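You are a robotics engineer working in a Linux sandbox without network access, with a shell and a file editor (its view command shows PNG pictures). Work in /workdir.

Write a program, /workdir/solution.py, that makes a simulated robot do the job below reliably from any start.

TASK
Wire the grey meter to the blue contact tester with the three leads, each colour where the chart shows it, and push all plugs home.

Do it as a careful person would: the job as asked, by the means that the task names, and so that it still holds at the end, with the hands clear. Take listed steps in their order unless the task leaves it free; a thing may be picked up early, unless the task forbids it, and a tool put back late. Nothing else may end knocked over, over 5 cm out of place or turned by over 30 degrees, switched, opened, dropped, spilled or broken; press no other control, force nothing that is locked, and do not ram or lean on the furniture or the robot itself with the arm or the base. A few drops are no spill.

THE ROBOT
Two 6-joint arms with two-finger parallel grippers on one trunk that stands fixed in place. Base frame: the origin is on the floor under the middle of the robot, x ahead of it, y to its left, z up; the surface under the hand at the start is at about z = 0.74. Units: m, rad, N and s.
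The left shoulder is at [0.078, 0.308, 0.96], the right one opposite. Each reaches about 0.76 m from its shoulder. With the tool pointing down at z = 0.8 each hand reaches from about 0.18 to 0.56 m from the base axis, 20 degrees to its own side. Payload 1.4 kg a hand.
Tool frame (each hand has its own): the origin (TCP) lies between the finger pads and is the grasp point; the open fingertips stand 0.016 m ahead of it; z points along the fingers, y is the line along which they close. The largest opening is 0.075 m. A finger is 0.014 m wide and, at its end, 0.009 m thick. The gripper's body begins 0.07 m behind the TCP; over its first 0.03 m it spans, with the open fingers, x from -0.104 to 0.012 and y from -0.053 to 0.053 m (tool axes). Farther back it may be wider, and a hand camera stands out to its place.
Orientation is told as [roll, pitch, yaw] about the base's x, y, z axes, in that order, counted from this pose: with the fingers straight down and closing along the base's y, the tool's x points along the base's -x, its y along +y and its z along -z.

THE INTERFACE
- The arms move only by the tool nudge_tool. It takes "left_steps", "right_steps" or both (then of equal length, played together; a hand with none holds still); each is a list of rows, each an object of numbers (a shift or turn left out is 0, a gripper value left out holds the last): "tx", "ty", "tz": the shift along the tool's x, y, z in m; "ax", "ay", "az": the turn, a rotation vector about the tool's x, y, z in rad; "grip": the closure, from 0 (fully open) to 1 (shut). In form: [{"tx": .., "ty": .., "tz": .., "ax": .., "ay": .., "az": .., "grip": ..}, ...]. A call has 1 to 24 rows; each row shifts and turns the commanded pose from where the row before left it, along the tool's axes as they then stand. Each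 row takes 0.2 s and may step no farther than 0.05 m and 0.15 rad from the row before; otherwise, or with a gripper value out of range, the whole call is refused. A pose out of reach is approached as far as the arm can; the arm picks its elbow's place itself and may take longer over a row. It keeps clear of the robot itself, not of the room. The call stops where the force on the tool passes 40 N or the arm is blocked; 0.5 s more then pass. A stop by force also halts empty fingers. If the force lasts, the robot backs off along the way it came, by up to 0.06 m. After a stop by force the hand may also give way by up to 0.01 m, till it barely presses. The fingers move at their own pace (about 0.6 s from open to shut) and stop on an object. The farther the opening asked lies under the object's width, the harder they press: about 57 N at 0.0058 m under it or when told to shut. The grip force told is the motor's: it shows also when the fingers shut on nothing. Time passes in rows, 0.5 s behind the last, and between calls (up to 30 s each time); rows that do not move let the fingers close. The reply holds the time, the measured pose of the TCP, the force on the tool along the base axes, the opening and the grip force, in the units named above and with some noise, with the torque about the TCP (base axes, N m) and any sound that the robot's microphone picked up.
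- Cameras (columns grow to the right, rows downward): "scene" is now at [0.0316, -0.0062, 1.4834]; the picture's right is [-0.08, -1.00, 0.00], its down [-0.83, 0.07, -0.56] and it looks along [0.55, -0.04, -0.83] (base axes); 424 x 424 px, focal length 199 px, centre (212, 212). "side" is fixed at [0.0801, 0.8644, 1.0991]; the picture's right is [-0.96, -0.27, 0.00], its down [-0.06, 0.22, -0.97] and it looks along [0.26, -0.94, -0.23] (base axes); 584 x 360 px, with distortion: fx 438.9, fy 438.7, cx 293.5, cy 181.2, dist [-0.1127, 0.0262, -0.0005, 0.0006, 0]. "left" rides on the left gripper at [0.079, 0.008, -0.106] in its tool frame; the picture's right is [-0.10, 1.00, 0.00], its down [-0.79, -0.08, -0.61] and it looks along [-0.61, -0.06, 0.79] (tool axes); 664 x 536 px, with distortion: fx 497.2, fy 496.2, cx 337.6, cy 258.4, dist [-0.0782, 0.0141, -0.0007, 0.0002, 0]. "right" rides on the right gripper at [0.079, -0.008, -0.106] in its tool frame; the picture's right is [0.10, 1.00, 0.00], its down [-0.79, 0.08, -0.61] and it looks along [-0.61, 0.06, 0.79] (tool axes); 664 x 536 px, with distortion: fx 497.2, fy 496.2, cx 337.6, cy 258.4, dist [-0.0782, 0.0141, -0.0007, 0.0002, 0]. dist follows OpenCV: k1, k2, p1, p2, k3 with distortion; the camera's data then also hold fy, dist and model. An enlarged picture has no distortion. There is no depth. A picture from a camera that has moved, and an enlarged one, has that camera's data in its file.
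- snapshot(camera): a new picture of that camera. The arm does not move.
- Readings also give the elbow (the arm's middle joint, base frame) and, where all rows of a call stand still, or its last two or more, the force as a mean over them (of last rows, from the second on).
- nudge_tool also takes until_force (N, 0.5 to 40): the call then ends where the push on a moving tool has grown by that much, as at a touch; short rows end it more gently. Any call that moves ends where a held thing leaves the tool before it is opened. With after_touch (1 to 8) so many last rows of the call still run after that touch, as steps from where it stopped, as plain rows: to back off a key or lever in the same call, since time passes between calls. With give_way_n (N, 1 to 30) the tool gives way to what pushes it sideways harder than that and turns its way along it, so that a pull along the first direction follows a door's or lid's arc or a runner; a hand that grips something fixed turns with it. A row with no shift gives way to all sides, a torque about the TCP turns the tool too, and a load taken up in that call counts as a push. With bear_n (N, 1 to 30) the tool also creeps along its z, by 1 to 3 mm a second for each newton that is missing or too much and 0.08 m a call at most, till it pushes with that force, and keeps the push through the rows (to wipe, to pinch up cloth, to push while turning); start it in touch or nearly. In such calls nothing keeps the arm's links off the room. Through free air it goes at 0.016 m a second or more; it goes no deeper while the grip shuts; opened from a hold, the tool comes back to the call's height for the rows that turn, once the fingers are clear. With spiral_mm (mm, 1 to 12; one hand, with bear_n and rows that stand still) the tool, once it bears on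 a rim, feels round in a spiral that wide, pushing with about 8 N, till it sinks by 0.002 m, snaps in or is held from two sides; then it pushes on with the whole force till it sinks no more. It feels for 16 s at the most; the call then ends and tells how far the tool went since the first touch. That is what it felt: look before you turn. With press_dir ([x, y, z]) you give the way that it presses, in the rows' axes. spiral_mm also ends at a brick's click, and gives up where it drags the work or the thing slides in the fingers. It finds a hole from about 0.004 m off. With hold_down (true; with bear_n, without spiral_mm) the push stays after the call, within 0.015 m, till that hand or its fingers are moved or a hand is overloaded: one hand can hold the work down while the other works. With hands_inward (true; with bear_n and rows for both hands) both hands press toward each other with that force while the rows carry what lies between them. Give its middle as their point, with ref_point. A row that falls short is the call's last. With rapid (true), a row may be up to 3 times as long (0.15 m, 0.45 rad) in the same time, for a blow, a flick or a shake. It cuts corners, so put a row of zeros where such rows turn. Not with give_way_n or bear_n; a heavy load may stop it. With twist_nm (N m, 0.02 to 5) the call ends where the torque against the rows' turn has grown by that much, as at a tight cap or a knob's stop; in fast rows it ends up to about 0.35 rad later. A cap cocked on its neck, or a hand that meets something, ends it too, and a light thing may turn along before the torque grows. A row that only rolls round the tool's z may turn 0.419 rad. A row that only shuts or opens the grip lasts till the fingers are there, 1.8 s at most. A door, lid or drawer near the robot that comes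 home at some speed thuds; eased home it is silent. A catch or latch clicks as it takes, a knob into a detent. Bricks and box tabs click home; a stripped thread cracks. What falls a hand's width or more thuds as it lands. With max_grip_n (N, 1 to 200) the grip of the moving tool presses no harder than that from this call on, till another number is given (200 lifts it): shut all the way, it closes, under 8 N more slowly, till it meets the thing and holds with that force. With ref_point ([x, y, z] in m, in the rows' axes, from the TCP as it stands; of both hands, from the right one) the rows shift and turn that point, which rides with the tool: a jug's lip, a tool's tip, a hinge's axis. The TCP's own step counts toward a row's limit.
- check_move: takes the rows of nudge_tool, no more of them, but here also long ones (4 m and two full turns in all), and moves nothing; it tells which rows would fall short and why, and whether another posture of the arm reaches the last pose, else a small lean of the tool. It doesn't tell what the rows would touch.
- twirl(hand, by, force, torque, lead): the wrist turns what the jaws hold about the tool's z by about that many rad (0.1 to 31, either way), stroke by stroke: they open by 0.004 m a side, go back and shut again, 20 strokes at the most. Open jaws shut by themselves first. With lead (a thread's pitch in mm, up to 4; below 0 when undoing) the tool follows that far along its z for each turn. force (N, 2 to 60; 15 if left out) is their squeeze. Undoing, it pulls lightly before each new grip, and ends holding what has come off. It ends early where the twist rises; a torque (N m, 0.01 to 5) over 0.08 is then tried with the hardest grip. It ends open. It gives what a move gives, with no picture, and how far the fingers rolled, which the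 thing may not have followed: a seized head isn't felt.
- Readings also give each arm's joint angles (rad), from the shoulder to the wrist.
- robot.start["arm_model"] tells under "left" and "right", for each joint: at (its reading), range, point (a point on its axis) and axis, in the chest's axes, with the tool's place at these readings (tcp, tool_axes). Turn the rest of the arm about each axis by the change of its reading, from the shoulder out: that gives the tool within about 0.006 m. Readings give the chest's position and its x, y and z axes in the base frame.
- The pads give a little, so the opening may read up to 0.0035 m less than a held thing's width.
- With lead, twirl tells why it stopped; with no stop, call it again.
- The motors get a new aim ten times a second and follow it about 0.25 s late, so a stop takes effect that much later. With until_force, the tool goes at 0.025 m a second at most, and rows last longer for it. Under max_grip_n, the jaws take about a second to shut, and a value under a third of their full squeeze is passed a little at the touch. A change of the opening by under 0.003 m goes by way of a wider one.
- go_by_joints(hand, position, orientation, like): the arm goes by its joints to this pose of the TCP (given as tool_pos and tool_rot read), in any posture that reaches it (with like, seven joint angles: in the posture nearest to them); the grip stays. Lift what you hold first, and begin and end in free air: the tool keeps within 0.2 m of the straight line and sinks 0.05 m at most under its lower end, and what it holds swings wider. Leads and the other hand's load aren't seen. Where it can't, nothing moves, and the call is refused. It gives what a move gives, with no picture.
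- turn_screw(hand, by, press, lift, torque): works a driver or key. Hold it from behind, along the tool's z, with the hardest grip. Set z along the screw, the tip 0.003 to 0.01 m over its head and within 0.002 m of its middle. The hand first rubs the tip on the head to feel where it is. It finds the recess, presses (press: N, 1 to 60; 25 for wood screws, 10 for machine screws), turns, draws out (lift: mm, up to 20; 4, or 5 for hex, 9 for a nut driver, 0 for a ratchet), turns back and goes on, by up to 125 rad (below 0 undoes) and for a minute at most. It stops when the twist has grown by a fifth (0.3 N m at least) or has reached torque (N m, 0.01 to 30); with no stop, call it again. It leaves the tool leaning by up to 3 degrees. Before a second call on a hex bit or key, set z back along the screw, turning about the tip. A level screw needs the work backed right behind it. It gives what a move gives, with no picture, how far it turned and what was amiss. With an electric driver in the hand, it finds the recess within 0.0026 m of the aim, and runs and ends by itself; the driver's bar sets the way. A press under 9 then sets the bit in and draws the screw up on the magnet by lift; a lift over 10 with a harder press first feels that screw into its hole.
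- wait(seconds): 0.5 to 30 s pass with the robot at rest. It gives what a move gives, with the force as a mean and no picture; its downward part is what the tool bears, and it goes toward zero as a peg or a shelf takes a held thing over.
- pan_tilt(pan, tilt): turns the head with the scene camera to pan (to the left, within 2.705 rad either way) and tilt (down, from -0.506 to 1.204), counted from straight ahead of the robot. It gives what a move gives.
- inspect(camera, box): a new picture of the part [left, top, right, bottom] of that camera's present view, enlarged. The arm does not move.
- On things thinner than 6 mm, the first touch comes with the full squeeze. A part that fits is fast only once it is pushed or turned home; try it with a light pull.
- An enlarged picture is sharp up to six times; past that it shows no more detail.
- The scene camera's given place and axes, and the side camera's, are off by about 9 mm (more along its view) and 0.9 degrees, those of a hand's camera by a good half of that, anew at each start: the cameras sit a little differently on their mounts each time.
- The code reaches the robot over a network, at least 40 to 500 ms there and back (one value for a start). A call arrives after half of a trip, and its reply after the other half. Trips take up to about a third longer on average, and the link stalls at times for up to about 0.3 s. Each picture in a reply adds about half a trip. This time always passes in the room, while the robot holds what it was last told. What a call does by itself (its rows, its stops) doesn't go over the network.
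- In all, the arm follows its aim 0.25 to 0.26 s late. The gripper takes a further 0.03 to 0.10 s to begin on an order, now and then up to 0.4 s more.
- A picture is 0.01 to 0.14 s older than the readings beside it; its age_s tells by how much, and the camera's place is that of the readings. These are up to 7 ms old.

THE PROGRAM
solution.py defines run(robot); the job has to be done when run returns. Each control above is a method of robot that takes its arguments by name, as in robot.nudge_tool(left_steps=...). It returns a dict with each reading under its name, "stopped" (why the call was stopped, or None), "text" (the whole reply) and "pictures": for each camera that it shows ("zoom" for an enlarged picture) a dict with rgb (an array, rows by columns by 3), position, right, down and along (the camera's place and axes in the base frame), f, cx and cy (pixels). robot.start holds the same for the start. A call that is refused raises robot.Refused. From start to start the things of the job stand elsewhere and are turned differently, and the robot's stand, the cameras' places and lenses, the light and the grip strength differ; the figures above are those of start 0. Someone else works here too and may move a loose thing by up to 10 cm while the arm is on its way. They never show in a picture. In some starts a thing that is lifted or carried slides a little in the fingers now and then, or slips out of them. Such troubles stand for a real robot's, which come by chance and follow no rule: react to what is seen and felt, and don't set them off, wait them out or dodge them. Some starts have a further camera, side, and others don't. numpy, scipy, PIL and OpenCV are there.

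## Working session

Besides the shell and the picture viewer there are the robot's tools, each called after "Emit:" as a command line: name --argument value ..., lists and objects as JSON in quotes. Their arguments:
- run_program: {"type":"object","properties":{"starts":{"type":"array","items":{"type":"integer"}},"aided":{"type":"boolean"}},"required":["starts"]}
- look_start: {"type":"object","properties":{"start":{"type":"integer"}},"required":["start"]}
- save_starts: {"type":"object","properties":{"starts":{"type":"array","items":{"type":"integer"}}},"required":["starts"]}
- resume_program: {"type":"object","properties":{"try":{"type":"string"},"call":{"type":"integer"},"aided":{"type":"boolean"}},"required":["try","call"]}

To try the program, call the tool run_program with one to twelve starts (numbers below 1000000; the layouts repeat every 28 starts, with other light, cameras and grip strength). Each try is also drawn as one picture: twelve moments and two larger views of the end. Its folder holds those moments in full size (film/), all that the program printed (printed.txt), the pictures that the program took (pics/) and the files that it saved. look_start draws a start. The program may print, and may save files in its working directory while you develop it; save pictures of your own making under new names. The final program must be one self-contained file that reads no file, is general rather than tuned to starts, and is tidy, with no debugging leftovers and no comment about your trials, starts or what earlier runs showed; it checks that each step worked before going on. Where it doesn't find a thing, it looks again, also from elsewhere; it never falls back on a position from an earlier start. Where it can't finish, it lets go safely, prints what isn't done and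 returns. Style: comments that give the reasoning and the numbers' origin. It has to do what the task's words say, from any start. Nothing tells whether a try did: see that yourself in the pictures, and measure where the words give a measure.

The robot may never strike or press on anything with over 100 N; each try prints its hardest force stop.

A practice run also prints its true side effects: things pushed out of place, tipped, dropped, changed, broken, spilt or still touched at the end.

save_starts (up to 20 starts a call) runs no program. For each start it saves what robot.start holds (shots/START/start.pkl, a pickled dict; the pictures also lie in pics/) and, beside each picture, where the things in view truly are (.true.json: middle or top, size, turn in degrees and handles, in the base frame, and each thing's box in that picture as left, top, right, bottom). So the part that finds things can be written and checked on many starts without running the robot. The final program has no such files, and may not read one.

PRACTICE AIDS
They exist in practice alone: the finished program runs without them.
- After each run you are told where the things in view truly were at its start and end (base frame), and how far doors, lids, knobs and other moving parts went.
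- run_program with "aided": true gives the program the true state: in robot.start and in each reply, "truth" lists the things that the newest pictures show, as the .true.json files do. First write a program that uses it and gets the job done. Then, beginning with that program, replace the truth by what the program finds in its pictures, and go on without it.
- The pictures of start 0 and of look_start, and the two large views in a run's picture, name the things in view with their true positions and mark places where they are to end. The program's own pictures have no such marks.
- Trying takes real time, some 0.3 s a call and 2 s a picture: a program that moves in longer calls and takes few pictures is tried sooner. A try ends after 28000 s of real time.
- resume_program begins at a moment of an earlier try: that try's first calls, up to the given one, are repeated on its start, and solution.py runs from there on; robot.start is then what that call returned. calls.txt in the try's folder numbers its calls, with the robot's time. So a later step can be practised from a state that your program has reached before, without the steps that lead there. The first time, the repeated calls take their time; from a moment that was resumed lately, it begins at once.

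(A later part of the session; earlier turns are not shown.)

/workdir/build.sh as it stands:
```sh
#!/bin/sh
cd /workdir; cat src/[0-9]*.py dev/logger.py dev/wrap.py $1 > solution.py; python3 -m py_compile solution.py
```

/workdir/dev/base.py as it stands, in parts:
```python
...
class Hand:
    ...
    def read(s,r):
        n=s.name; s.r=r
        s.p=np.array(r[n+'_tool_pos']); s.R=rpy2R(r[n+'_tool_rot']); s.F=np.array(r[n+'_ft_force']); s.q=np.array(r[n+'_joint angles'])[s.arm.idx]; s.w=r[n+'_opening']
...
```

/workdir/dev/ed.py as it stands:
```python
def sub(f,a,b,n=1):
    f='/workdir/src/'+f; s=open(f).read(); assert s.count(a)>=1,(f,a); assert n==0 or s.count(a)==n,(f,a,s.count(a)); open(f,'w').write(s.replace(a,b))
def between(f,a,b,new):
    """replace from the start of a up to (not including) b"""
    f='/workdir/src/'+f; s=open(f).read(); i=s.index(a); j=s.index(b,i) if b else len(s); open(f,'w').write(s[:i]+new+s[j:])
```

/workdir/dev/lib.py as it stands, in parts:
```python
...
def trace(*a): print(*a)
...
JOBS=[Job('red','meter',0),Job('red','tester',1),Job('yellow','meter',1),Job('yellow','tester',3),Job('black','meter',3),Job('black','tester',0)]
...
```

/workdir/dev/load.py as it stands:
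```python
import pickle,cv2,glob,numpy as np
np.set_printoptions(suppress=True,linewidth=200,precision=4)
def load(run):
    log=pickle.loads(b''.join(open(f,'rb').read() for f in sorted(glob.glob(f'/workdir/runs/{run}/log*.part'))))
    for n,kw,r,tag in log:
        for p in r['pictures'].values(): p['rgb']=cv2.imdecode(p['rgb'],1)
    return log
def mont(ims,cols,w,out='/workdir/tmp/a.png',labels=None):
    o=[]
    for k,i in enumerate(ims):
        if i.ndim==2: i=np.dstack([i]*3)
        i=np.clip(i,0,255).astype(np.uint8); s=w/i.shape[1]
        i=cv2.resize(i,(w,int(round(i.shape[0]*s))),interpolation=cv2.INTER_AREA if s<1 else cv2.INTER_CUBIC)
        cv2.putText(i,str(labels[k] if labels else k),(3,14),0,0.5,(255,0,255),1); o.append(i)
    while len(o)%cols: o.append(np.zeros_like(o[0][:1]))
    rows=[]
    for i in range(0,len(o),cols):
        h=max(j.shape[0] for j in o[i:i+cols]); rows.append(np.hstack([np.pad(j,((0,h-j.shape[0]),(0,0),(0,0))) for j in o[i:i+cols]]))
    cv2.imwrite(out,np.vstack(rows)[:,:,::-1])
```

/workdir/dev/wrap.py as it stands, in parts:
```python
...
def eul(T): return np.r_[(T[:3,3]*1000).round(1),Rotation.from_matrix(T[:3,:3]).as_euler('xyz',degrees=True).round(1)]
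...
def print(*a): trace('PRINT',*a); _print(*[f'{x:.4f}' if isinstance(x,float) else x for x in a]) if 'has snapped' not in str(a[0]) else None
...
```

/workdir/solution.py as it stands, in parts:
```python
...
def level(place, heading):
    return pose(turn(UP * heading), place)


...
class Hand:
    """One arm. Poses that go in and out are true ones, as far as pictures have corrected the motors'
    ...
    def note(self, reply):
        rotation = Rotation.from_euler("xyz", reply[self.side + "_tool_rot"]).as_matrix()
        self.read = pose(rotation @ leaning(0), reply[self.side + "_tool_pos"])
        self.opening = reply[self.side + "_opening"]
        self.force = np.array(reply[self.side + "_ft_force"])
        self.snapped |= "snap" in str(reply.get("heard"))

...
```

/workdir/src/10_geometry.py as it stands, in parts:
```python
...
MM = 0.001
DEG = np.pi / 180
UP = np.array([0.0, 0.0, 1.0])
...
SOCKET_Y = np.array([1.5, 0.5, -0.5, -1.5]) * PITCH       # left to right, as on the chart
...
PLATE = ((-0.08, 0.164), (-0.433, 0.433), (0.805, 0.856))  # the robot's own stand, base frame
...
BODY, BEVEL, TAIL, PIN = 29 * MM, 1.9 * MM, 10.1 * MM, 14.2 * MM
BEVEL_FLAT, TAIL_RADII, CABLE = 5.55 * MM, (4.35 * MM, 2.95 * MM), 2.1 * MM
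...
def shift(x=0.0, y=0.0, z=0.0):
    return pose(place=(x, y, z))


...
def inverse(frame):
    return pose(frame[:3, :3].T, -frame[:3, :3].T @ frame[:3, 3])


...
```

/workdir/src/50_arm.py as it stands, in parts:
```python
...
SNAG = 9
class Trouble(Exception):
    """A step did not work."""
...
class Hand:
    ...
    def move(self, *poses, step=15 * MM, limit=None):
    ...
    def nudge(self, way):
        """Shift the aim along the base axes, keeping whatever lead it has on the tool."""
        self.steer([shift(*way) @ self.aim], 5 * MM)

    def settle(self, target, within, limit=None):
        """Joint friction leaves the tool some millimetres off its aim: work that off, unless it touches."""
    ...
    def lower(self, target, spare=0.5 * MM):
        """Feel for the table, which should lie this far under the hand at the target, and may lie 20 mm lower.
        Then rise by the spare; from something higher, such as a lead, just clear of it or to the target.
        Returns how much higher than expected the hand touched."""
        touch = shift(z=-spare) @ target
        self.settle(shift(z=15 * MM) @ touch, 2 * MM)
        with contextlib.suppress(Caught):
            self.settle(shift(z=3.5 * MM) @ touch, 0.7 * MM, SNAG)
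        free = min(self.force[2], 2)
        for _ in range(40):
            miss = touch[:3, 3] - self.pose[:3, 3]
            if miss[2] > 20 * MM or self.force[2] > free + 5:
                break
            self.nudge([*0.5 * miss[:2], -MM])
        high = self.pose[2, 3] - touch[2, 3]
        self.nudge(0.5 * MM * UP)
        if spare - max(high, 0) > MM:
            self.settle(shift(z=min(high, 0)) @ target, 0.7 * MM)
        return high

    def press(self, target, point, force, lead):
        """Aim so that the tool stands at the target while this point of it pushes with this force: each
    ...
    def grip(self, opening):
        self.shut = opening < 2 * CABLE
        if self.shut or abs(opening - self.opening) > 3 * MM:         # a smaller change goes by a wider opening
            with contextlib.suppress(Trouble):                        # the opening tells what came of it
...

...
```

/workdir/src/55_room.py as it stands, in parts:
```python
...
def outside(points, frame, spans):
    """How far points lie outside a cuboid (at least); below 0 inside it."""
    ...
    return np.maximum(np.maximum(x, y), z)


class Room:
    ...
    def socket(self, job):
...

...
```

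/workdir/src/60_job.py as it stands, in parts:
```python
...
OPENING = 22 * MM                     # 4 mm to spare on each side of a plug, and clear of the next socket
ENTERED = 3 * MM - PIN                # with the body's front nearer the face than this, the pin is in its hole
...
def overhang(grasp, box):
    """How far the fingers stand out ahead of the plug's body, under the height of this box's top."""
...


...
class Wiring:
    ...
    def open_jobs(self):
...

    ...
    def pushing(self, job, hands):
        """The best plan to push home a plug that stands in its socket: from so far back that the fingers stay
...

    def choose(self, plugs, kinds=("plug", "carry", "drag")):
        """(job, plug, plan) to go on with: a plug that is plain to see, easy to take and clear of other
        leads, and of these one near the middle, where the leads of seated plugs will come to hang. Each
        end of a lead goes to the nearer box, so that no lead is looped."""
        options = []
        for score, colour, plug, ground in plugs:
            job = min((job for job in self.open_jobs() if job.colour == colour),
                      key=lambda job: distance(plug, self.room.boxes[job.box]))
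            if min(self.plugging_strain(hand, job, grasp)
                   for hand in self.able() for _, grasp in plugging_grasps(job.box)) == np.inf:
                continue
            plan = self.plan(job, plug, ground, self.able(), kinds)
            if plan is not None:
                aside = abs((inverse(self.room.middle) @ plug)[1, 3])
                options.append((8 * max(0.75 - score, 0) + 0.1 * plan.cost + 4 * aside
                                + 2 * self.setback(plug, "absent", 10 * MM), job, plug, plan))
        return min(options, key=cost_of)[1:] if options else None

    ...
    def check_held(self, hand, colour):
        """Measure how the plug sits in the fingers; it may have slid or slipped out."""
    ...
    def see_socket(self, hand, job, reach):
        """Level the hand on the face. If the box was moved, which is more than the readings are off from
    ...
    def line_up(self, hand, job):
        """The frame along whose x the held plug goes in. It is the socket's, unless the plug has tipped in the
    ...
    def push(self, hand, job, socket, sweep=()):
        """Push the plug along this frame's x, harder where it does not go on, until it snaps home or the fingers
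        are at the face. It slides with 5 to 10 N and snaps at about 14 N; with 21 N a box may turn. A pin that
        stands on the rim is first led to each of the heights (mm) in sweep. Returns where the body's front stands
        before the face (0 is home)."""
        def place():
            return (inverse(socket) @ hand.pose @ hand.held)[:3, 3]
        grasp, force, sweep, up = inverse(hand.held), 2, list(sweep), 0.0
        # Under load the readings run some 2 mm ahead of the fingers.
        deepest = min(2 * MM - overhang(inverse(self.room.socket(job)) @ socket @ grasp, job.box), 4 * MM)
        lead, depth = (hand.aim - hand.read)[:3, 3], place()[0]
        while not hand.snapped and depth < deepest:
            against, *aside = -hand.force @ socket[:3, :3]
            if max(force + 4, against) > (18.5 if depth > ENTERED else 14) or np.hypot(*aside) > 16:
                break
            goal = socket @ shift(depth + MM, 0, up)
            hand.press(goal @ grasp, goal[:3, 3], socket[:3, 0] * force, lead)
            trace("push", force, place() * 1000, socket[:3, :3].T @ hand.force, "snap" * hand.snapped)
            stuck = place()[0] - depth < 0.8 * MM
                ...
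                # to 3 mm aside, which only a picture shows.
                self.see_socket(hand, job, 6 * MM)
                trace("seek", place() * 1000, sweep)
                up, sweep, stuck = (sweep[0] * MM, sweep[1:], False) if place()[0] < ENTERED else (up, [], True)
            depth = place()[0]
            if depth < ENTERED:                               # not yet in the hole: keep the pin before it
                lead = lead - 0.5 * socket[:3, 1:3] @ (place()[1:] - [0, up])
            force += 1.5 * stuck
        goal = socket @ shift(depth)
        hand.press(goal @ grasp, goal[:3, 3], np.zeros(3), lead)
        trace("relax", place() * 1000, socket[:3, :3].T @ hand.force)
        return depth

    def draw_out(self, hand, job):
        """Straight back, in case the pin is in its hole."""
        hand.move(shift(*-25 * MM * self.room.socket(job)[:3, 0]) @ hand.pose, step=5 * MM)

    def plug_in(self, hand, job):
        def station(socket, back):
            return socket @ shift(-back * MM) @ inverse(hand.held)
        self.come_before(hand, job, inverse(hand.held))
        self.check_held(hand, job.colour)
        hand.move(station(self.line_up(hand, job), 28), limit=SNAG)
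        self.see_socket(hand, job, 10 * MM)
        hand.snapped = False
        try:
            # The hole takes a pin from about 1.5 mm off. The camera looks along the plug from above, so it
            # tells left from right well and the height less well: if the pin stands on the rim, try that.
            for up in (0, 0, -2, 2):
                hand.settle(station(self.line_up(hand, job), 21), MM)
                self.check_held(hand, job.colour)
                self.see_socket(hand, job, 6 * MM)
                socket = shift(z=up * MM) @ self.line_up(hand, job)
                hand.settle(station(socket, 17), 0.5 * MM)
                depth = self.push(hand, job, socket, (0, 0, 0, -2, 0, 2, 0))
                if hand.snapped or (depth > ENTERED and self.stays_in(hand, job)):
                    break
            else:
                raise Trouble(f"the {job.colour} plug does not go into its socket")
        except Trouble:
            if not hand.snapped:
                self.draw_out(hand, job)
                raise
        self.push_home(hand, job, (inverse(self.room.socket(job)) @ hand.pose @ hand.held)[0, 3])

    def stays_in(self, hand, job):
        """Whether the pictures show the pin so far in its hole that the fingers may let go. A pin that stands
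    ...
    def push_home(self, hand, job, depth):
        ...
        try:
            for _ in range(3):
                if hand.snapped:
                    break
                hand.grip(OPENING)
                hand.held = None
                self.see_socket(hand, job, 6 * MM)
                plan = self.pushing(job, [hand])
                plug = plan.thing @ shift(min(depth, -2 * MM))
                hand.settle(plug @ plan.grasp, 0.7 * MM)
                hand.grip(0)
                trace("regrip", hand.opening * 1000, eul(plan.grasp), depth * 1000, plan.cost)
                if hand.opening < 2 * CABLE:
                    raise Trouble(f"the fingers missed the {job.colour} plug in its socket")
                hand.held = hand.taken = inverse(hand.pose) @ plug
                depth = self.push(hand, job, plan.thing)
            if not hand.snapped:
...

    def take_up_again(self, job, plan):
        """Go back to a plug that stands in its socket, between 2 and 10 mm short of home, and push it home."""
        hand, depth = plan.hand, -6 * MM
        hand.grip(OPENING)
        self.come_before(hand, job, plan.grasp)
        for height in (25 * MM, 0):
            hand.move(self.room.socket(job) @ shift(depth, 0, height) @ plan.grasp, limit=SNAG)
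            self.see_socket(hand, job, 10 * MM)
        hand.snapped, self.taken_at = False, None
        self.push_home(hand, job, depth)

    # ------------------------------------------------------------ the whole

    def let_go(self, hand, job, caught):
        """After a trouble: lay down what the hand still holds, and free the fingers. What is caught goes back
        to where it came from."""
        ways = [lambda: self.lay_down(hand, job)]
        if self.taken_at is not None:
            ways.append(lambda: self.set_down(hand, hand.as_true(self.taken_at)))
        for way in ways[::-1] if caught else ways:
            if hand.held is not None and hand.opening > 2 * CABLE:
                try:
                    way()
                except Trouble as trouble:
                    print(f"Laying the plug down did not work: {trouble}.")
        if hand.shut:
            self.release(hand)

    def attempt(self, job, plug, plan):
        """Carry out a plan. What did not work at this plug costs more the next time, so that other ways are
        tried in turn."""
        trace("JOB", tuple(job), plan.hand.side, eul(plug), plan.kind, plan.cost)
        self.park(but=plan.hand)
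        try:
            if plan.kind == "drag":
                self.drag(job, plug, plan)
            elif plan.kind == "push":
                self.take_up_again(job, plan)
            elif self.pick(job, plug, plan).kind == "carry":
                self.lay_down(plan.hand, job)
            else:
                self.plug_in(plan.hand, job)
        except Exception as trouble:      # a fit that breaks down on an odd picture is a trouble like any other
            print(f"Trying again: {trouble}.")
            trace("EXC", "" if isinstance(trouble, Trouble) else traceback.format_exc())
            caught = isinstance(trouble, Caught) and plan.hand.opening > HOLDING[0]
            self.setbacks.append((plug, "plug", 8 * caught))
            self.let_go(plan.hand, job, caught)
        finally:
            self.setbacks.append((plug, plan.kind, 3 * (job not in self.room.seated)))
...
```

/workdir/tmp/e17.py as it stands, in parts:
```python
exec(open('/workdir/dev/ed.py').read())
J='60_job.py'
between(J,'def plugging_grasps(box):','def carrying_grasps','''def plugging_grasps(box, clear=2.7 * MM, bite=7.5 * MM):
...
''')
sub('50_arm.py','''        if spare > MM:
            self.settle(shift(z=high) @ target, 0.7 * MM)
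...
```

```bash
cd /workdir && cp -r src tmp/src_023 && python3 - <<'E'
exec(open('/workdir/dev/ed.py').read())
F='60_job.py'
sub(F,'''        stands on the rim is first led to each of the heights (mm) in sweep. Returns where the body's front stands
        before the face (0 is home)."""''','''        stands on the rim is first led to each of the heights (mm) in sweep. Returns where the body's front stands
        before the face (0 is home), and the force with which it ended."""''')
sub(F,'''        # Under load the readings run some 2 mm ahead of the fingers.
        deepest = min(2 * MM - overhang(inverse(self.room.socket(job)) @ socket @ grasp, job.box), 4 * MM)
''','''        # Under load the readings run 2 to 4 mm ahead of the fingers.
        deepest = min(2 * MM - overhang(inverse(self.room.socket(job)) @ socket @ grasp, job.box), 7 * MM)
''')
sub(F,'''        goal = socket @ shift(depth)
        hand.press(goal @ grasp, goal[:3, 3], np.zeros(3), lead)
        trace("relax", place() * 1000, socket[:3, :3].T @ hand.force)
        return depth

    def draw_out(self, hand, job):
        """Straight back, in case the pin is in its hole."""
        hand.move(shift(*-25 * MM * self.room.socket(job)[:3, 0]) @ hand.pose, step=5 * MM)
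''','''        goal, against = socket @ shift(depth), -hand.force @ socket[:3, 0]
        hand.press(goal @ grasp, goal[:3, 3], np.zeros(3), lead)
        trace("relax", place() * 1000, socket[:3, :3].T @ hand.force)
        return depth, against

    def leave(self, hand, job):
        """Let go of a plug that stands in its socket, and rise."""
        hand.grip(OPENING)
        hand.held = None
        hand.move(shift(*-12 * MM * self.room.socket(job)[:3, 0] + 45 * MM * UP) @ hand.pose, step=10 * MM)

    def draw_out(self, hand, job):
        """Straight back, in case the pin is in its hole. A plug that holds against that is left standing there."""
        try:
            hand.move(shift(*-25 * MM * self.room.socket(job)[:3, 0]) @ hand.pose, step=5 * MM, limit=SNAG)
        except Caught:
            self.leave(hand, job)
''')
sub(F,'''            for up in (0, 0, -2, 2):
                hand.settle(station(self.line_up(hand, job), 21), MM)
''','''            for again, up in enumerate((0, 0, -2, 2)):
                hand.settle(station(self.line_up(hand, job), 21), MM, SNAG if again else None)
''')
sub(F,'''                depth = self.push(hand, job, socket, (0, 0, 0, -2, 0, 2, 0))
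                if hand.snapped or (depth > ENTERED and self.stays_in(hand, job)):
                    break
''','''                depth, _ = self.push(hand, job, socket, (0, 0, 0, -2, 0, 2, 0))
                if depth > ENTERED and not hand.snapped:
                    depth = self.depth_seen(hand, job)
                if hand.snapped or depth > 5 * MM - PIN:      # so far in, the plug stays when the fingers let go
                    break
''')
between(F,'''        self.push_home(hand, job, (inverse(self.room.socket(job)) @ hand.pose @ hand.held)[0, 3])
''','''    def take_up_again(''','''        self.push_home(hand, job, depth)

    def depth_seen(self, hand, job):
        """Where the pictures show the body's front before the face, to about 2 mm; -PIN unless the pin is in its
        hole. A pin that stands on the rim lets the hand go on too, by tipping the plug."""
        self.check_held(hand, job.colour)
        self.see_socket(hand, job, 6 * MM)
        plug = inverse(self.room.socket(job)) @ hand.pose @ hand.held
        trace("stays", eul(plug))
        return plug[0, 3] if np.hypot(*plug[1:3, 3]) < 2.5 * MM and abs(plug[2, 0]) < 6 * DEG else -PIN

    def push_home(self, hand, job, depth):
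        """Until the plug, which stands in its socket at this depth, is home: take it afresh and farther back,
        which frees it of side loads, and push again. Taken so, a plug snaps with 15 N at most. The microphone may
        miss that, so a plug is home too if it is seen at the face and twice does not yield to more. A pull would
        not tell: a plug short of home may hold 13 N, and one that is home may come out with as little."""
        firm = 0
        try:
            for _ in range(4):
                if hand.snapped or firm == 2:
                    break
                hand.grip(OPENING)
                hand.held = None
                self.see_socket(hand, job, 6 * MM)
                plan = self.pushing(job, [hand])
                plug = plan.thing @ shift(np.clip(depth, -10 * MM, -2 * MM))
                hand.settle(plug @ plan.grasp, 0.7 * MM)
                hand.grip(0)
                trace("regrip", hand.opening * 1000, eul(plan.grasp), depth * 1000, plan.cost)
                if hand.opening < 2 * CABLE:
                    raise Trouble(f"the fingers missed the {job.colour} plug in its socket")
                hand.held = hand.taken = inverse(hand.pose) @ plug
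                depth, force = self.push(hand, job, plan.thing)
                if not hand.snapped:
                    depth = self.depth_seen(hand, job)
                    firm += force > 16 and depth > -4 * MM
        finally:
            if hand.snapped or firm == 2:
                self.room.seated.add(job)
                print(f"The {job.colour} plug is home in the {job.box}'s socket {job.socket + 1}.")
            self.leave(hand, job)
        if job not in self.room.seated:
            raise Trouble(f"the {job.colour} plug does not go home")

''')
E
cat dev/ed.py; grep -n "def take_up_again" -B3 -A12 src/60_job.py; grep -n "has snapped" dev/*.py tmp/*.py
```

```text
def sub(f,a,b,n=1):
    f='/workdir/src/'+f; s=open(f).read(); assert s.count(a)>=1,(f,a); assert n==0 or s.count(a)==n,(f,a,s.count(a)); open(f,'w').write(s.replace(a,b))
def between(f,a,b,new):
    """replace from the start of a up to (not including) b"""
    f='/workdir/src/'+f; s=open(f).read(); i=s.index(a); j=s.index(b,i) if b else len(s); open(f,'w').write(s[:i]+new+s[j:])
735-        if job not in self.room.seated:
736-            raise Trouble(f"the {job.colour} plug does not go home")
737-
738:    def take_up_again(self, job, plan):
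739-        """Go back to a plug that stands in its socket, between 2 and 10 mm short of home, and push it home."""
740-        hand, depth = plan.hand, -6 * MM
741-        hand.grip(OPENING)
742-        self.come_before(hand, job, plan.grasp)
743-        for height in (25 * MM, 0):
744-            hand.move(self.room.socket(job) @ shift(depth, 0, height) @ plan.grasp, limit=SNAG)
745-            self.see_socket(hand, job, 10 * MM)
746-        hand.snapped, self.taken_at = False, None
747-        self.push_home(hand, job, depth)
748-
749-    # ------------------------------------------------------------ the whole
750-
dev/lib.py:56:        m=re.match(r"\[(\d+)\] PRINT The (\w+) plug has snapped into the (\w+)'s socket (\d)",l)
dev/wrap.py:21:def print(*a): trace('PRINT',*a); _print(*[f'{x:.4f}' if isinstance(x,float) else x for x in a]) if 'has snapped' not in str(a[0]) else None
tmp/e17.py:160:        """Until the plug, which stands in its socket at this depth, has snapped home: take it farther back
tmp/e17.py:187:        print(f"The {job.colour} plug has snapped into the {job.box}'s socket {job.socket + 1}.")
```

```bash
cd /workdir && python3 - <<'E'
exec(open('/workdir/dev/ed.py').read())
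F='60_job.py'
sub(F,'''                depth, force = self.push(hand, job, plan.thing)
                if not hand.snapped:
                    depth = self.depth_seen(hand, job)
                    firm += force > 16 and depth > -4 * MM
''','''                _, force = self.push(hand, job, plan.thing)
                if not hand.snapped:
                    seen = self.depth_seen(hand, job)
                    depth, firm = max(depth, seen), firm + (force > 16 and seen > -4 * MM)
''')
sub(F,'np.clip(depth, -10 * MM, -2 * MM)','min(depth, -2 * MM)')
sub('50_arm.py','''        self.nudge(0.5 * MM * UP)
        if spare''','''        for _ in range(4):            # fingers that bear on the table would rub over it as they shut
            self.nudge(0.5 * MM * UP)
            if self.force[2] < free + 6:
                break
        if spare''')
E
sed -i "s/'has snapped' not in/'is home in' not in/" dev/wrap.py
sed -i 's/plug has snapped into the/plug (?:has snapped into|is home in) the/' dev/lib.py
grep -n "PLATE" src/*.py | head; grep "JOB\|PRINT" runs/023_start132/trace.txt | sed 's/  */ /g' | cut -c1-120
python3 - <<'E'
exec(open('/workdir/dev/lib.py').read())
seen=set()
for f in sorted(glob.glob('/workdir/runs/02*/room.pkl')):
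    s=int(f.split('start')[1].split('/')[0])%28
    if s in seen: continue
    seen.add(s); d=pickle.load(open(f,'rb'))
    print(s,[round(float(outside((d['boxes'][j.box]@shift(y=SOCKET_Y[j.socket]))[:3,3],np.eye(4),PLATE)),2) for j in JOBS])
E
```

```text
src/10_geometry.py:29:PLATE = ((-0.08, 0.164), (-0.433, 0.433), (0.805, 0.856))  # the robot's own stand, base frame
src/55_room.py:47:        self.stand = [(np.eye(4), PLATE)] + [(shift(*hand.chain.points[0][:2]), foot) for hand in hands]
src/55_room.py:98:                      outside(placed(hand.as_read(poses)), np.eye(4), PLATE).min(1) + 2 * MM], axis=0)
[24] JOB ('black', 'tester', 0) right [ 180.5 -480.6 746.7 0. 0. -50. ] carry 8.74
[33] PRINT Trying again: the hand's camera does not show the black plug.
[42] JOB ('black', 'tester', 0) right [ 180.5 -480.6 746.7 0. 0. -50. ] carry 11.74
[80] JOB ('black', 'tester', 0) right [ 167.4 -579.1 746.7 0. 0. -50. ] plug 2.81
[118] PRINT The black plug has snapped into the tester's socket 1.
[125] JOB ('black', 'meter', 3) right [ 435.4 -220.6 746.7 0. 0. -10. ] plug 0.89
[168] PRINT The black plug has snapped into the meter's socket 4.
[176] JOB ('yellow', 'meter', 1) right [564.7 -44.4 746.7 0. 0. -30. ] plug 0.89
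[231] PRINT The yellow plug has snapped into the meter's socket 2.
[238] JOB ('yellow', 'tester', 3) right [ 254.7 -448.4 746.7 0. 0. -30. ] carry 10.24
[270] JOB ('yellow', 'tester', 3) right [ 407.7 -267.1 746.7 0. 0. 0. ] plug 2.40
[321] PRINT The yellow plug has snapped into the tester's socket 4.
[328] JOB ('red', 'meter', 0) right [ 736.5 -237.2 746.7 0. 0. -50. ] plug 5.00
[392] PRINT The red plug has snapped into the meter's socket 1.
[400] JOB ('red', 'tester', 1) right [ 236.8 -567.1 746.7 0. 0. -20. ] carry 7.79
[444] JOB ('red', 'tester', 1) right [ 411.7 -297.1 746.7 0. 0. 0. ] plug 0.89
[515] PRINT The red plug has snapped into the tester's socket 2.
17 [0.33, 0.33, 0.34, 0.32, 0.35, 0.33]
18 [0.32, 0.34, 0.32, 0.35, 0.32, 0.34]
19 [0.3, 0.33, 0.31, 0.31, 0.31, 0.34]
20 [0.39, 0.17, 0.36, 0.11, 0.31, 0.21]
21 [0.3, 0.31, 0.3, 0.31, 0.31, 0.31]
22 [0.3, 0.32, 0.31, 0.3, 0.31, 0.32]
23 [0.36, 0.32, 0.36, 0.32, 0.36, 0.32]
24 [0.35, 0.19, 0.33, 0.12, 0.27, 0.22]
4 [0.36, 0.37, 0.36, 0.37, 0.36, 0.37]
11 [0.37, 0.35, 0.37, 0.36, 0.38, 0.35]
12 [0.35, 0.37, 0.36, 0.37, 0.37, 0.37]
13 [0.32, 0.32, 0.33, 0.33, 0.34, 0.31]
15 [0.33, 0.31, 0.32, 0.29, 0.32, 0.31]
27 [0.33, 0.32, 0.33, 0.33, 0.33, 0.32]
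8 [0.17, 0.37, 0.21, 0.43, 0.28, 0.34]
10 [0.35, 0.36, 0.35, 0.35, 0.35, 0.36]
3 [0.31, 0.31, 0.32, 0.29, 0.35, 0.32]
5 [0.38, 0.37, 0.38, 0.34, 0.39, 0.38]
6 [0.37, 0.36, 0.37, 0.35, 0.37, 0.37]
1 [0.41, 0.22, 0.38, 0.16, 0.32, 0.26]
2 [0.36, 0.35, 0.36, 0.31, 0.36, 0.37]
7 [0.31, 0.3, 0.31, 0.31, 0.31, 0.3]
9 [0.3, 0.32, 0.3, 0.31, 0.3, 0.33]
16 [0.37, 0.2, 0.34, 0.14, 0.28, 0.24]
```

```bash
cd /workdir && python3 - <<'E'
exec(open('/workdir/dev/ed.py').read())
F='60_job.py'
sub(F,'''    def choose(self, plugs, kinds''','''    def comes_later(self, job):
        """A lead that is drawn over a seated plug arches up to the height of the robot's plate, and would stay
        leaning on it. So a socket near the plate waits for those of its box that are farther off."""
        def off(job):
            return outside(self.room.socket(job)[:3, 3], np.eye(4), PLATE)
        return off(job) < 0.18 and any(other.box == job.box and off(other) > off(job) for other in self.open_jobs())

    def choose(self, plugs, kinds''')
sub(F,'''                options.append((8 * max(0.75 - score, 0) + 0.1 * plan.cost + 4 * aside
''','''                options.append((8 * max(0.75 - score, 0) + 0.1 * plan.cost + 4 * aside + 1.5 * self.comes_later(job)
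''')
E
cat > dev/trouble.py <<'E'

# ---- experiment: emulated troubles, one for each of the first jobs
_K={'n':0,'deaf':False,'drop':False}
_rng=np.random.default_rng()
def _off(r): a=_rng.uniform(0,2*np.pi); return np.array([r*np.cos(a),r*np.sin(a),0])
_note=Hand.note
def _note2(self,reply):
    s=self.snapped; _note(self,reply)
    if _K['deaf']:
        if self.snapped and not s: trace('UNHEARD snap')
        self.snapped=s
Hand.note=_note2
_come=Wiring.come_before
def _come2(self,hand,job,grasp):
    _come(self,hand,job,grasp)
    if _K['drop']:
        _K['drop']=False; trace('EMUL drop')
        k=hand.side+'_steps'
        self.robot.nudge_tool(**{k:[{'grip':0.65}]}); hand.note(self.robot.nudge_tool(**{k:[{'grip':1.0}]}))
Wiring.come_before=_come2
_attempt=Wiring.attempt
def _attempt2(self,job,plug,plan):
    n=len(self.room.seated); first=plan.kind=='plug' and n not in _K
    _K['deaf']=False
    if first:
        _K[n]=1
        if n==0:
            d=_off(0.08); trace('EMUL plug off',d); plug=shift(*d)@plug; plan=plan._replace(thing=plug)
        if n==1: _K['drop']=True
        if n==2: _K['deaf']=True; trace('EMUL deaf')
        if n in (3,4):
            # the belief is shifted away from the other box, or forward or back
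            b=self.room.boxes[job.box]; a=_rng.uniform(-np.pi/2,np.pi/2); s=1 if job.box=='meter' else -1
            d=np.array([np.sin(a),s*np.cos(a),0])*(0.045 if n==3 else 0.09)
            self.room.boxes[job.box]=b@level(d,_rng.uniform(-12,12)*DEG); trace('EMUL box off',d,eul(b),eul(self.room.boxes[job.box]))
    _attempt(self,job,plug,plan)
Wiring.attempt=_attempt2
E
./build.sh dev/trouble.py && python3 -c "import ast;ast.parse(open('solution.py').read())"
```

```text
(no output)
```

Emit:
run_program --starts '[147,149,150,160,164,156]'

```text
start 147: the program ran to its end; ended at 911 s after 473 calls; force stops 0; side effects: none; picture: runs/025_start147/film.png
truly, at the start (base frame, m): black test lead middle [0.313, -0.098, 0.743]; black plug middle [0.396, 0.101, 0.747], turned -94.0 degrees; black plug middle [0.383, -0.308, 0.747], turned -95.0 degrees; yellow test lead middle [0.287, -0.114, 0.742]; yellow plug middle [0.356, 0.149, 0.747], turned -82.0 degrees; yellow plug middle [0.426, -0.345, 0.747], turned -84.0 degrees; red test lead middle [0.428, -0.075, 0.742]; red plug middle [0.516, 0.211, 0.747], turned -88.0 degrees; blue contact tester middle [0.536, -0.206, 0.789], turned -85.0 degrees; grey meter middle [0.543, 0.028, 0.798], turned -87.0 degrees
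truly, at the end (base frame, m): black test lead middle [0.328, -0.125, 0.761]; black plug middle [0.467, -0.042, 0.787], turned -87.0 degrees; black plug middle [0.45, -0.148, 0.787], turned -84.0 degrees; yellow test lead middle [0.309, -0.117, 0.756]; yellow plug middle [0.462, 0.046, 0.787], turned -87.0 degrees; yellow plug middle [0.463, -0.279, 0.787], turned -84.0 degrees; red test lead middle [0.368, -0.087, 0.753]; red plug middle [0.46, 0.09, 0.787], turned -88.0 degrees; red plug middle [0.454, -0.192, 0.786], turned -85.0 degrees
Trying again: the black plug slipped out of the fingers.
Trying again: the fingers have no room at the red plug.
Trying again: the left hand cannot look there.
seated 6 cpu 235

start 149: the program ran to its end; ended at 1073 s after 620 calls; force stops 0; side effects: none; picture: runs/025_start149/film.png
truly, at the start (base frame, m): black test lead middle [0.359, -0.195, 0.743]; black plug middle [0.4, 0.017, 0.747], turned -77.0 degrees; black plug middle [0.494, -0.382, 0.747], turned -77.0 degrees; yellow test lead middle [0.267, -0.014, 0.743]; yellow plug middle [0.363, 0.251, 0.747], turned -80.0 degrees; yellow plug middle [0.39, -0.234, 0.747], turned -76.0 degrees; red test lead middle [0.3, -0.102, 0.742]; red plug middle [0.46, 0.173, 0.747], turned -96.0 degrees; red plug middle [0.394, -0.413, 0.747], turned -103.0 degrees; blue contact tester middle [0.547, -0.215, 0.789], turned -99.0 degrees; grey meter middle [0.527, 0.019, 0.798], turned -87.0 degrees
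truly, at the end (base frame, m): black test lead middle [0.344, -0.143, 0.762]; black plug middle [0.451, -0.051, 0.787], turned -88.0 degrees; black plug middle [0.479, -0.137, 0.787], turned -99.0 degrees; yellow test lead middle [0.327, -0.057, 0.767]; yellow plug middle [0.446, 0.037, 0.787], turned 92.0 degrees; yellow plug middle [0.458, -0.268, 0.787], turned -99.0 degrees; red test lead middle [0.269, -0.081, 0.749]; red plug middle [0.445, 0.081, 0.787], turned -88.0 degrees; red plug middle [0.472, -0.181, 0.787], turned -98.0 degrees
Trying again: the left hand cannot look there.
Trying again: the yellow plug slipped out of the fingers.
Trying again: another lead lies between the fingers with the red plug.
Trying again: the fingers have no room at the black plug.
seated 6 cpu 271

start 150: the program ran to its end; ended at 968 s after 593 calls; force stops 0; side effects: none; picture: runs/025_start150/film.png
truly, at the start (base frame, m): black test lead middle [0.349, -0.114, 0.743]; black plug middle [0.454, 0.077, 0.747], turned -99.0 degrees; black plug middle [0.391, -0.328, 0.747], turned -99.0 degrees; yellow test lead middle [0.478, -0.124, 0.742]; yellow plug middle [0.592, 0.121, 0.747], turned -93.0 degrees; yellow plug middle [0.57, -0.379, 0.747], turned -93.0 degrees; red test lead middle [0.291, -0.082, 0.742]; red plug middle [0.418, 0.215, 0.747], turned -89.0 degrees; red plug middle [0.426, -0.375, 0.747], turned -89.0 degrees; blue contact tester middle [0.587, -0.252, 0.789], turned -91.0 degrees; grey meter middle [0.584, -0.034, 0.798], turned -89.0 degrees
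truly, at the end (base frame, m): black test lead middle [0.372, -0.113, 0.764]; black plug middle [0.506, -0.101, 0.787], turned -90.0 degrees; black plug middle [0.51, -0.184, 0.787], turned -91.0 degrees; yellow test lead middle [0.416, -0.124, 0.758]; yellow plug middle [0.504, -0.013, 0.787], turned -90.0 degrees; yellow plug middle [0.507, -0.316, 0.787], turned -91.0 degrees; red test lead middle [0.304, -0.074, 0.746]; red plug middle [0.504, 0.031, 0.787], turned -90.0 degrees; red plug middle [0.509, -0.228, 0.787], turned -92.0 degrees
Trying again: the hand's camera does not show the yellow plug.
Trying again: the black plug slipped out of the fingers.
Trying again: something holds the left hand.
Trying again: the black plug does not go home.
Trying again: the left hand cannot look there.
seated 6 cpu 249

start 160: the program ran to its end; ended at 803 s after 337 calls; force stops 0; side effects: none; picture: runs/025_start160/film.png
truly, at the start (base frame, m): black test lead middle [0.278, -0.267, 0.743]; black plug middle [0.474, -0.175, 0.747], turned -135.0 degrees; black plug middle [0.184, -0.464, 0.747], turned -135.0 degrees; yellow test lead middle [0.305, -0.194, 0.742]; yellow plug middle [0.549, -0.048, 0.747], turned -118.0 degrees; yellow plug middle [0.252, -0.444, 0.747], turned -121.0 degrees; red test lead middle [0.384, -0.313, 0.744]; red plug middle [0.722, -0.23, 0.747], turned -142.0 degrees; blue contact tester middle [0.368, -0.521, 0.789], turned -139.0 degrees; grey meter middle [0.569, -0.381, 0.798], turned -127.0 degrees
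truly, at the end (base frame, m): black test lead middle [0.277, -0.254, 0.743]; black plug middle [0.475, -0.175, 0.747], turned -142.0 degrees; black plug middle [0.18, -0.438, 0.747], turned -131.0 degrees; yellow test lead middle [0.305, -0.194, 0.742]; yellow plug middle [0.549, -0.048, 0.747], turned -118.0 degrees; yellow plug middle [0.252, -0.444, 0.747], turned -121.0 degrees; red test lead middle [0.379, -0.304, 0.743]; red plug middle [0.722, -0.23, 0.747], turned -142.0 degrees; red plug middle [0.241, -0.566, 0.747], turned -140.0 degrees
Trying again: the fingers do not have the black lead alone.
Trying again: the fingers did not get the black plug.
Trying again: the hand's camera does not show the black plug.
Trying again: the right hand cannot look there.
Trying again: the right hand cannot look there.
Trying again: the right hand cannot look there.
Trying again: the right hand cannot look there.
Trying again: the right hand cannot look there.
Trying again: the right hand cannot look there.
Trying again: the right hand cannot look there.
Trying again: the right hand cannot look there.
Trying again: the right hand cannot look there.
Trying again: the right hand cannot look there.
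Trying again: the right hand cannot look there.
Trying again: the right hand cannot look there.
Trying again: the right hand cannot look there.
Trying again: the right hand cannot look there.
Trying again: the right hand cannot look there.
Trying again: the right hand cannot look there.
Trying again: the right hand cannot look there.
Trying again: the right hand cannot look there.
Trying again: the right hand cannot look there.
Trying again: the right hand cannot look there.
Trying again: the right hand cannot look there.
Trying again: the right hand cannot look there.
Trying again: the right hand cannot look there.
Trying again: the right hand cannot look there.
Trying again: the right hand cannot look there.
Trying again: the right hand cannot look there.
Trying again: the right hand cannot look there.
Trying again: the right hand cannot look there.
Trying again: the right hand cannot look there.
Trying again: the right hand cannot look there.
Trying again: the right hand cannot look there.
Trying again: the right hand cannot look there.
Trying again: the right hand cannot look there.
Not done: the red plug is not home in the meter's socket 1.
Not done: the red plug is not home in the tester's socket 2.
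Not done: the yellow plug is not home in the meter's socket 2.
Not done: the yellow plug is not home in the tester's socket 4.
Not done: the black plug is not home in the meter's socket 4.
Not done: the black plug is not home in the tester's socket 1.
seated 0 cpu 319

start 164: the program ran to its end; ended at 1242 s after 717 calls; force stops 0; side effects: none; picture: runs/025_start164/film.png
truly, at the start (base frame, m): black test lead middle [0.403, -0.282, 0.743]; black plug middle [0.616, -0.233, 0.747], turned -147.0 degrees; black plug middle [0.271, -0.455, 0.747], turned -147.0 degrees; yellow test lead middle [0.264, -0.266, 0.743]; yellow plug middle [0.504, -0.14, 0.747], turned -130.0 degrees; yellow plug middle [0.179, -0.523, 0.747], turned -132.0 degrees; red test lead middle [0.284, -0.311, 0.742]; red plug middle [0.566, -0.153, 0.747], turned -127.0 degrees; red plug middle [0.213, -0.625, 0.747], turned -127.0 degrees; blue contact tester middle [0.381, -0.531, 0.789], turned -136.0 degrees; grey meter middle [0.526, -0.357, 0.798], turned -130.0 degrees
truly, at the end (base frame, m): black test lead middle [0.358, -0.279, 0.768]; black plug middle [0.423, -0.357, 0.787], turned -130.0 degrees; black plug middle [0.374, -0.428, 0.787], turned -136.0 degrees; yellow test lead middle [0.264, -0.291, 0.757]; yellow plug middle [0.48, -0.29, 0.787], turned -130.0 degrees; yellow plug middle [0.279, -0.519, 0.787], turned -136.0 degrees; red test lead middle [0.291, -0.278, 0.756]; red plug middle [0.507, -0.255, 0.787], turned -130.0 degrees; red plug middle [0.342, -0.458, 0.787], turned -136.0 degrees
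Trying again: the hand's camera does not show the yellow plug.
Trying again: the black plug slipped out of the fingers.
Trying again: the yellow plug does not go home.
Trying again: the yellow plug does not go home.
Trying again: something holds the right hand.
Trying again: the right hand cannot look there.
seated 6 cpu 308

start 156: the program ran to its end; ended at 1464 s after 780 calls; force stops 0; side effects: none; picture: runs/025_start156/film.png
truly, at the start (base frame, m): black test lead middle [0.426, -0.291, 0.743]; black plug middle [0.64, -0.251, 0.747], turned -150.0 degrees; black plug middle [0.287, -0.459, 0.747], turned -150.0 degrees; yellow test lead middle [0.31, -0.278, 0.743]; yellow plug middle [0.559, -0.183, 0.747], turned -139.0 degrees; yellow plug middle [0.191, -0.523, 0.747], turned -139.0 degrees; red test lead middle [0.319, -0.274, 0.743]; red plug middle [0.634, -0.186, 0.747], turned -139.0 degrees; red plug middle [0.169, -0.549, 0.747], turned -142.0 degrees; blue contact tester middle [0.398, -0.53, 0.789], turned -135.0 degrees; grey meter middle [0.54, -0.354, 0.798], turned -128.0 degrees
truly, at the end (base frame, m): black test lead middle [0.357, -0.272, 0.764]; black plug middle [0.437, -0.357, 0.787], turned -128.0 degrees; black plug middle [0.389, -0.427, 0.786], turned -136.0 degrees; yellow test lead middle [0.269, -0.347, 0.759]; yellow plug middle [0.491, -0.288, 0.787], turned -128.0 degrees; yellow plug middle [0.296, -0.521, 0.787], turned -135.0 degrees; red test lead middle [0.274, -0.297, 0.755]; red plug middle [0.518, -0.253, 0.787], turned -128.0 degrees; red plug middle [0.357, -0.457, 0.787], turned -135.0 degrees
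Trying again: the hand's camera does not show the red plug.
Trying again: the yellow plug slipped out of the fingers.
Trying again: the fingers came down on something beside the black plug.
Trying again: something holds the right hand.
Trying again: the fingers have no room at the black plug.
seated 6 cpu 395
```

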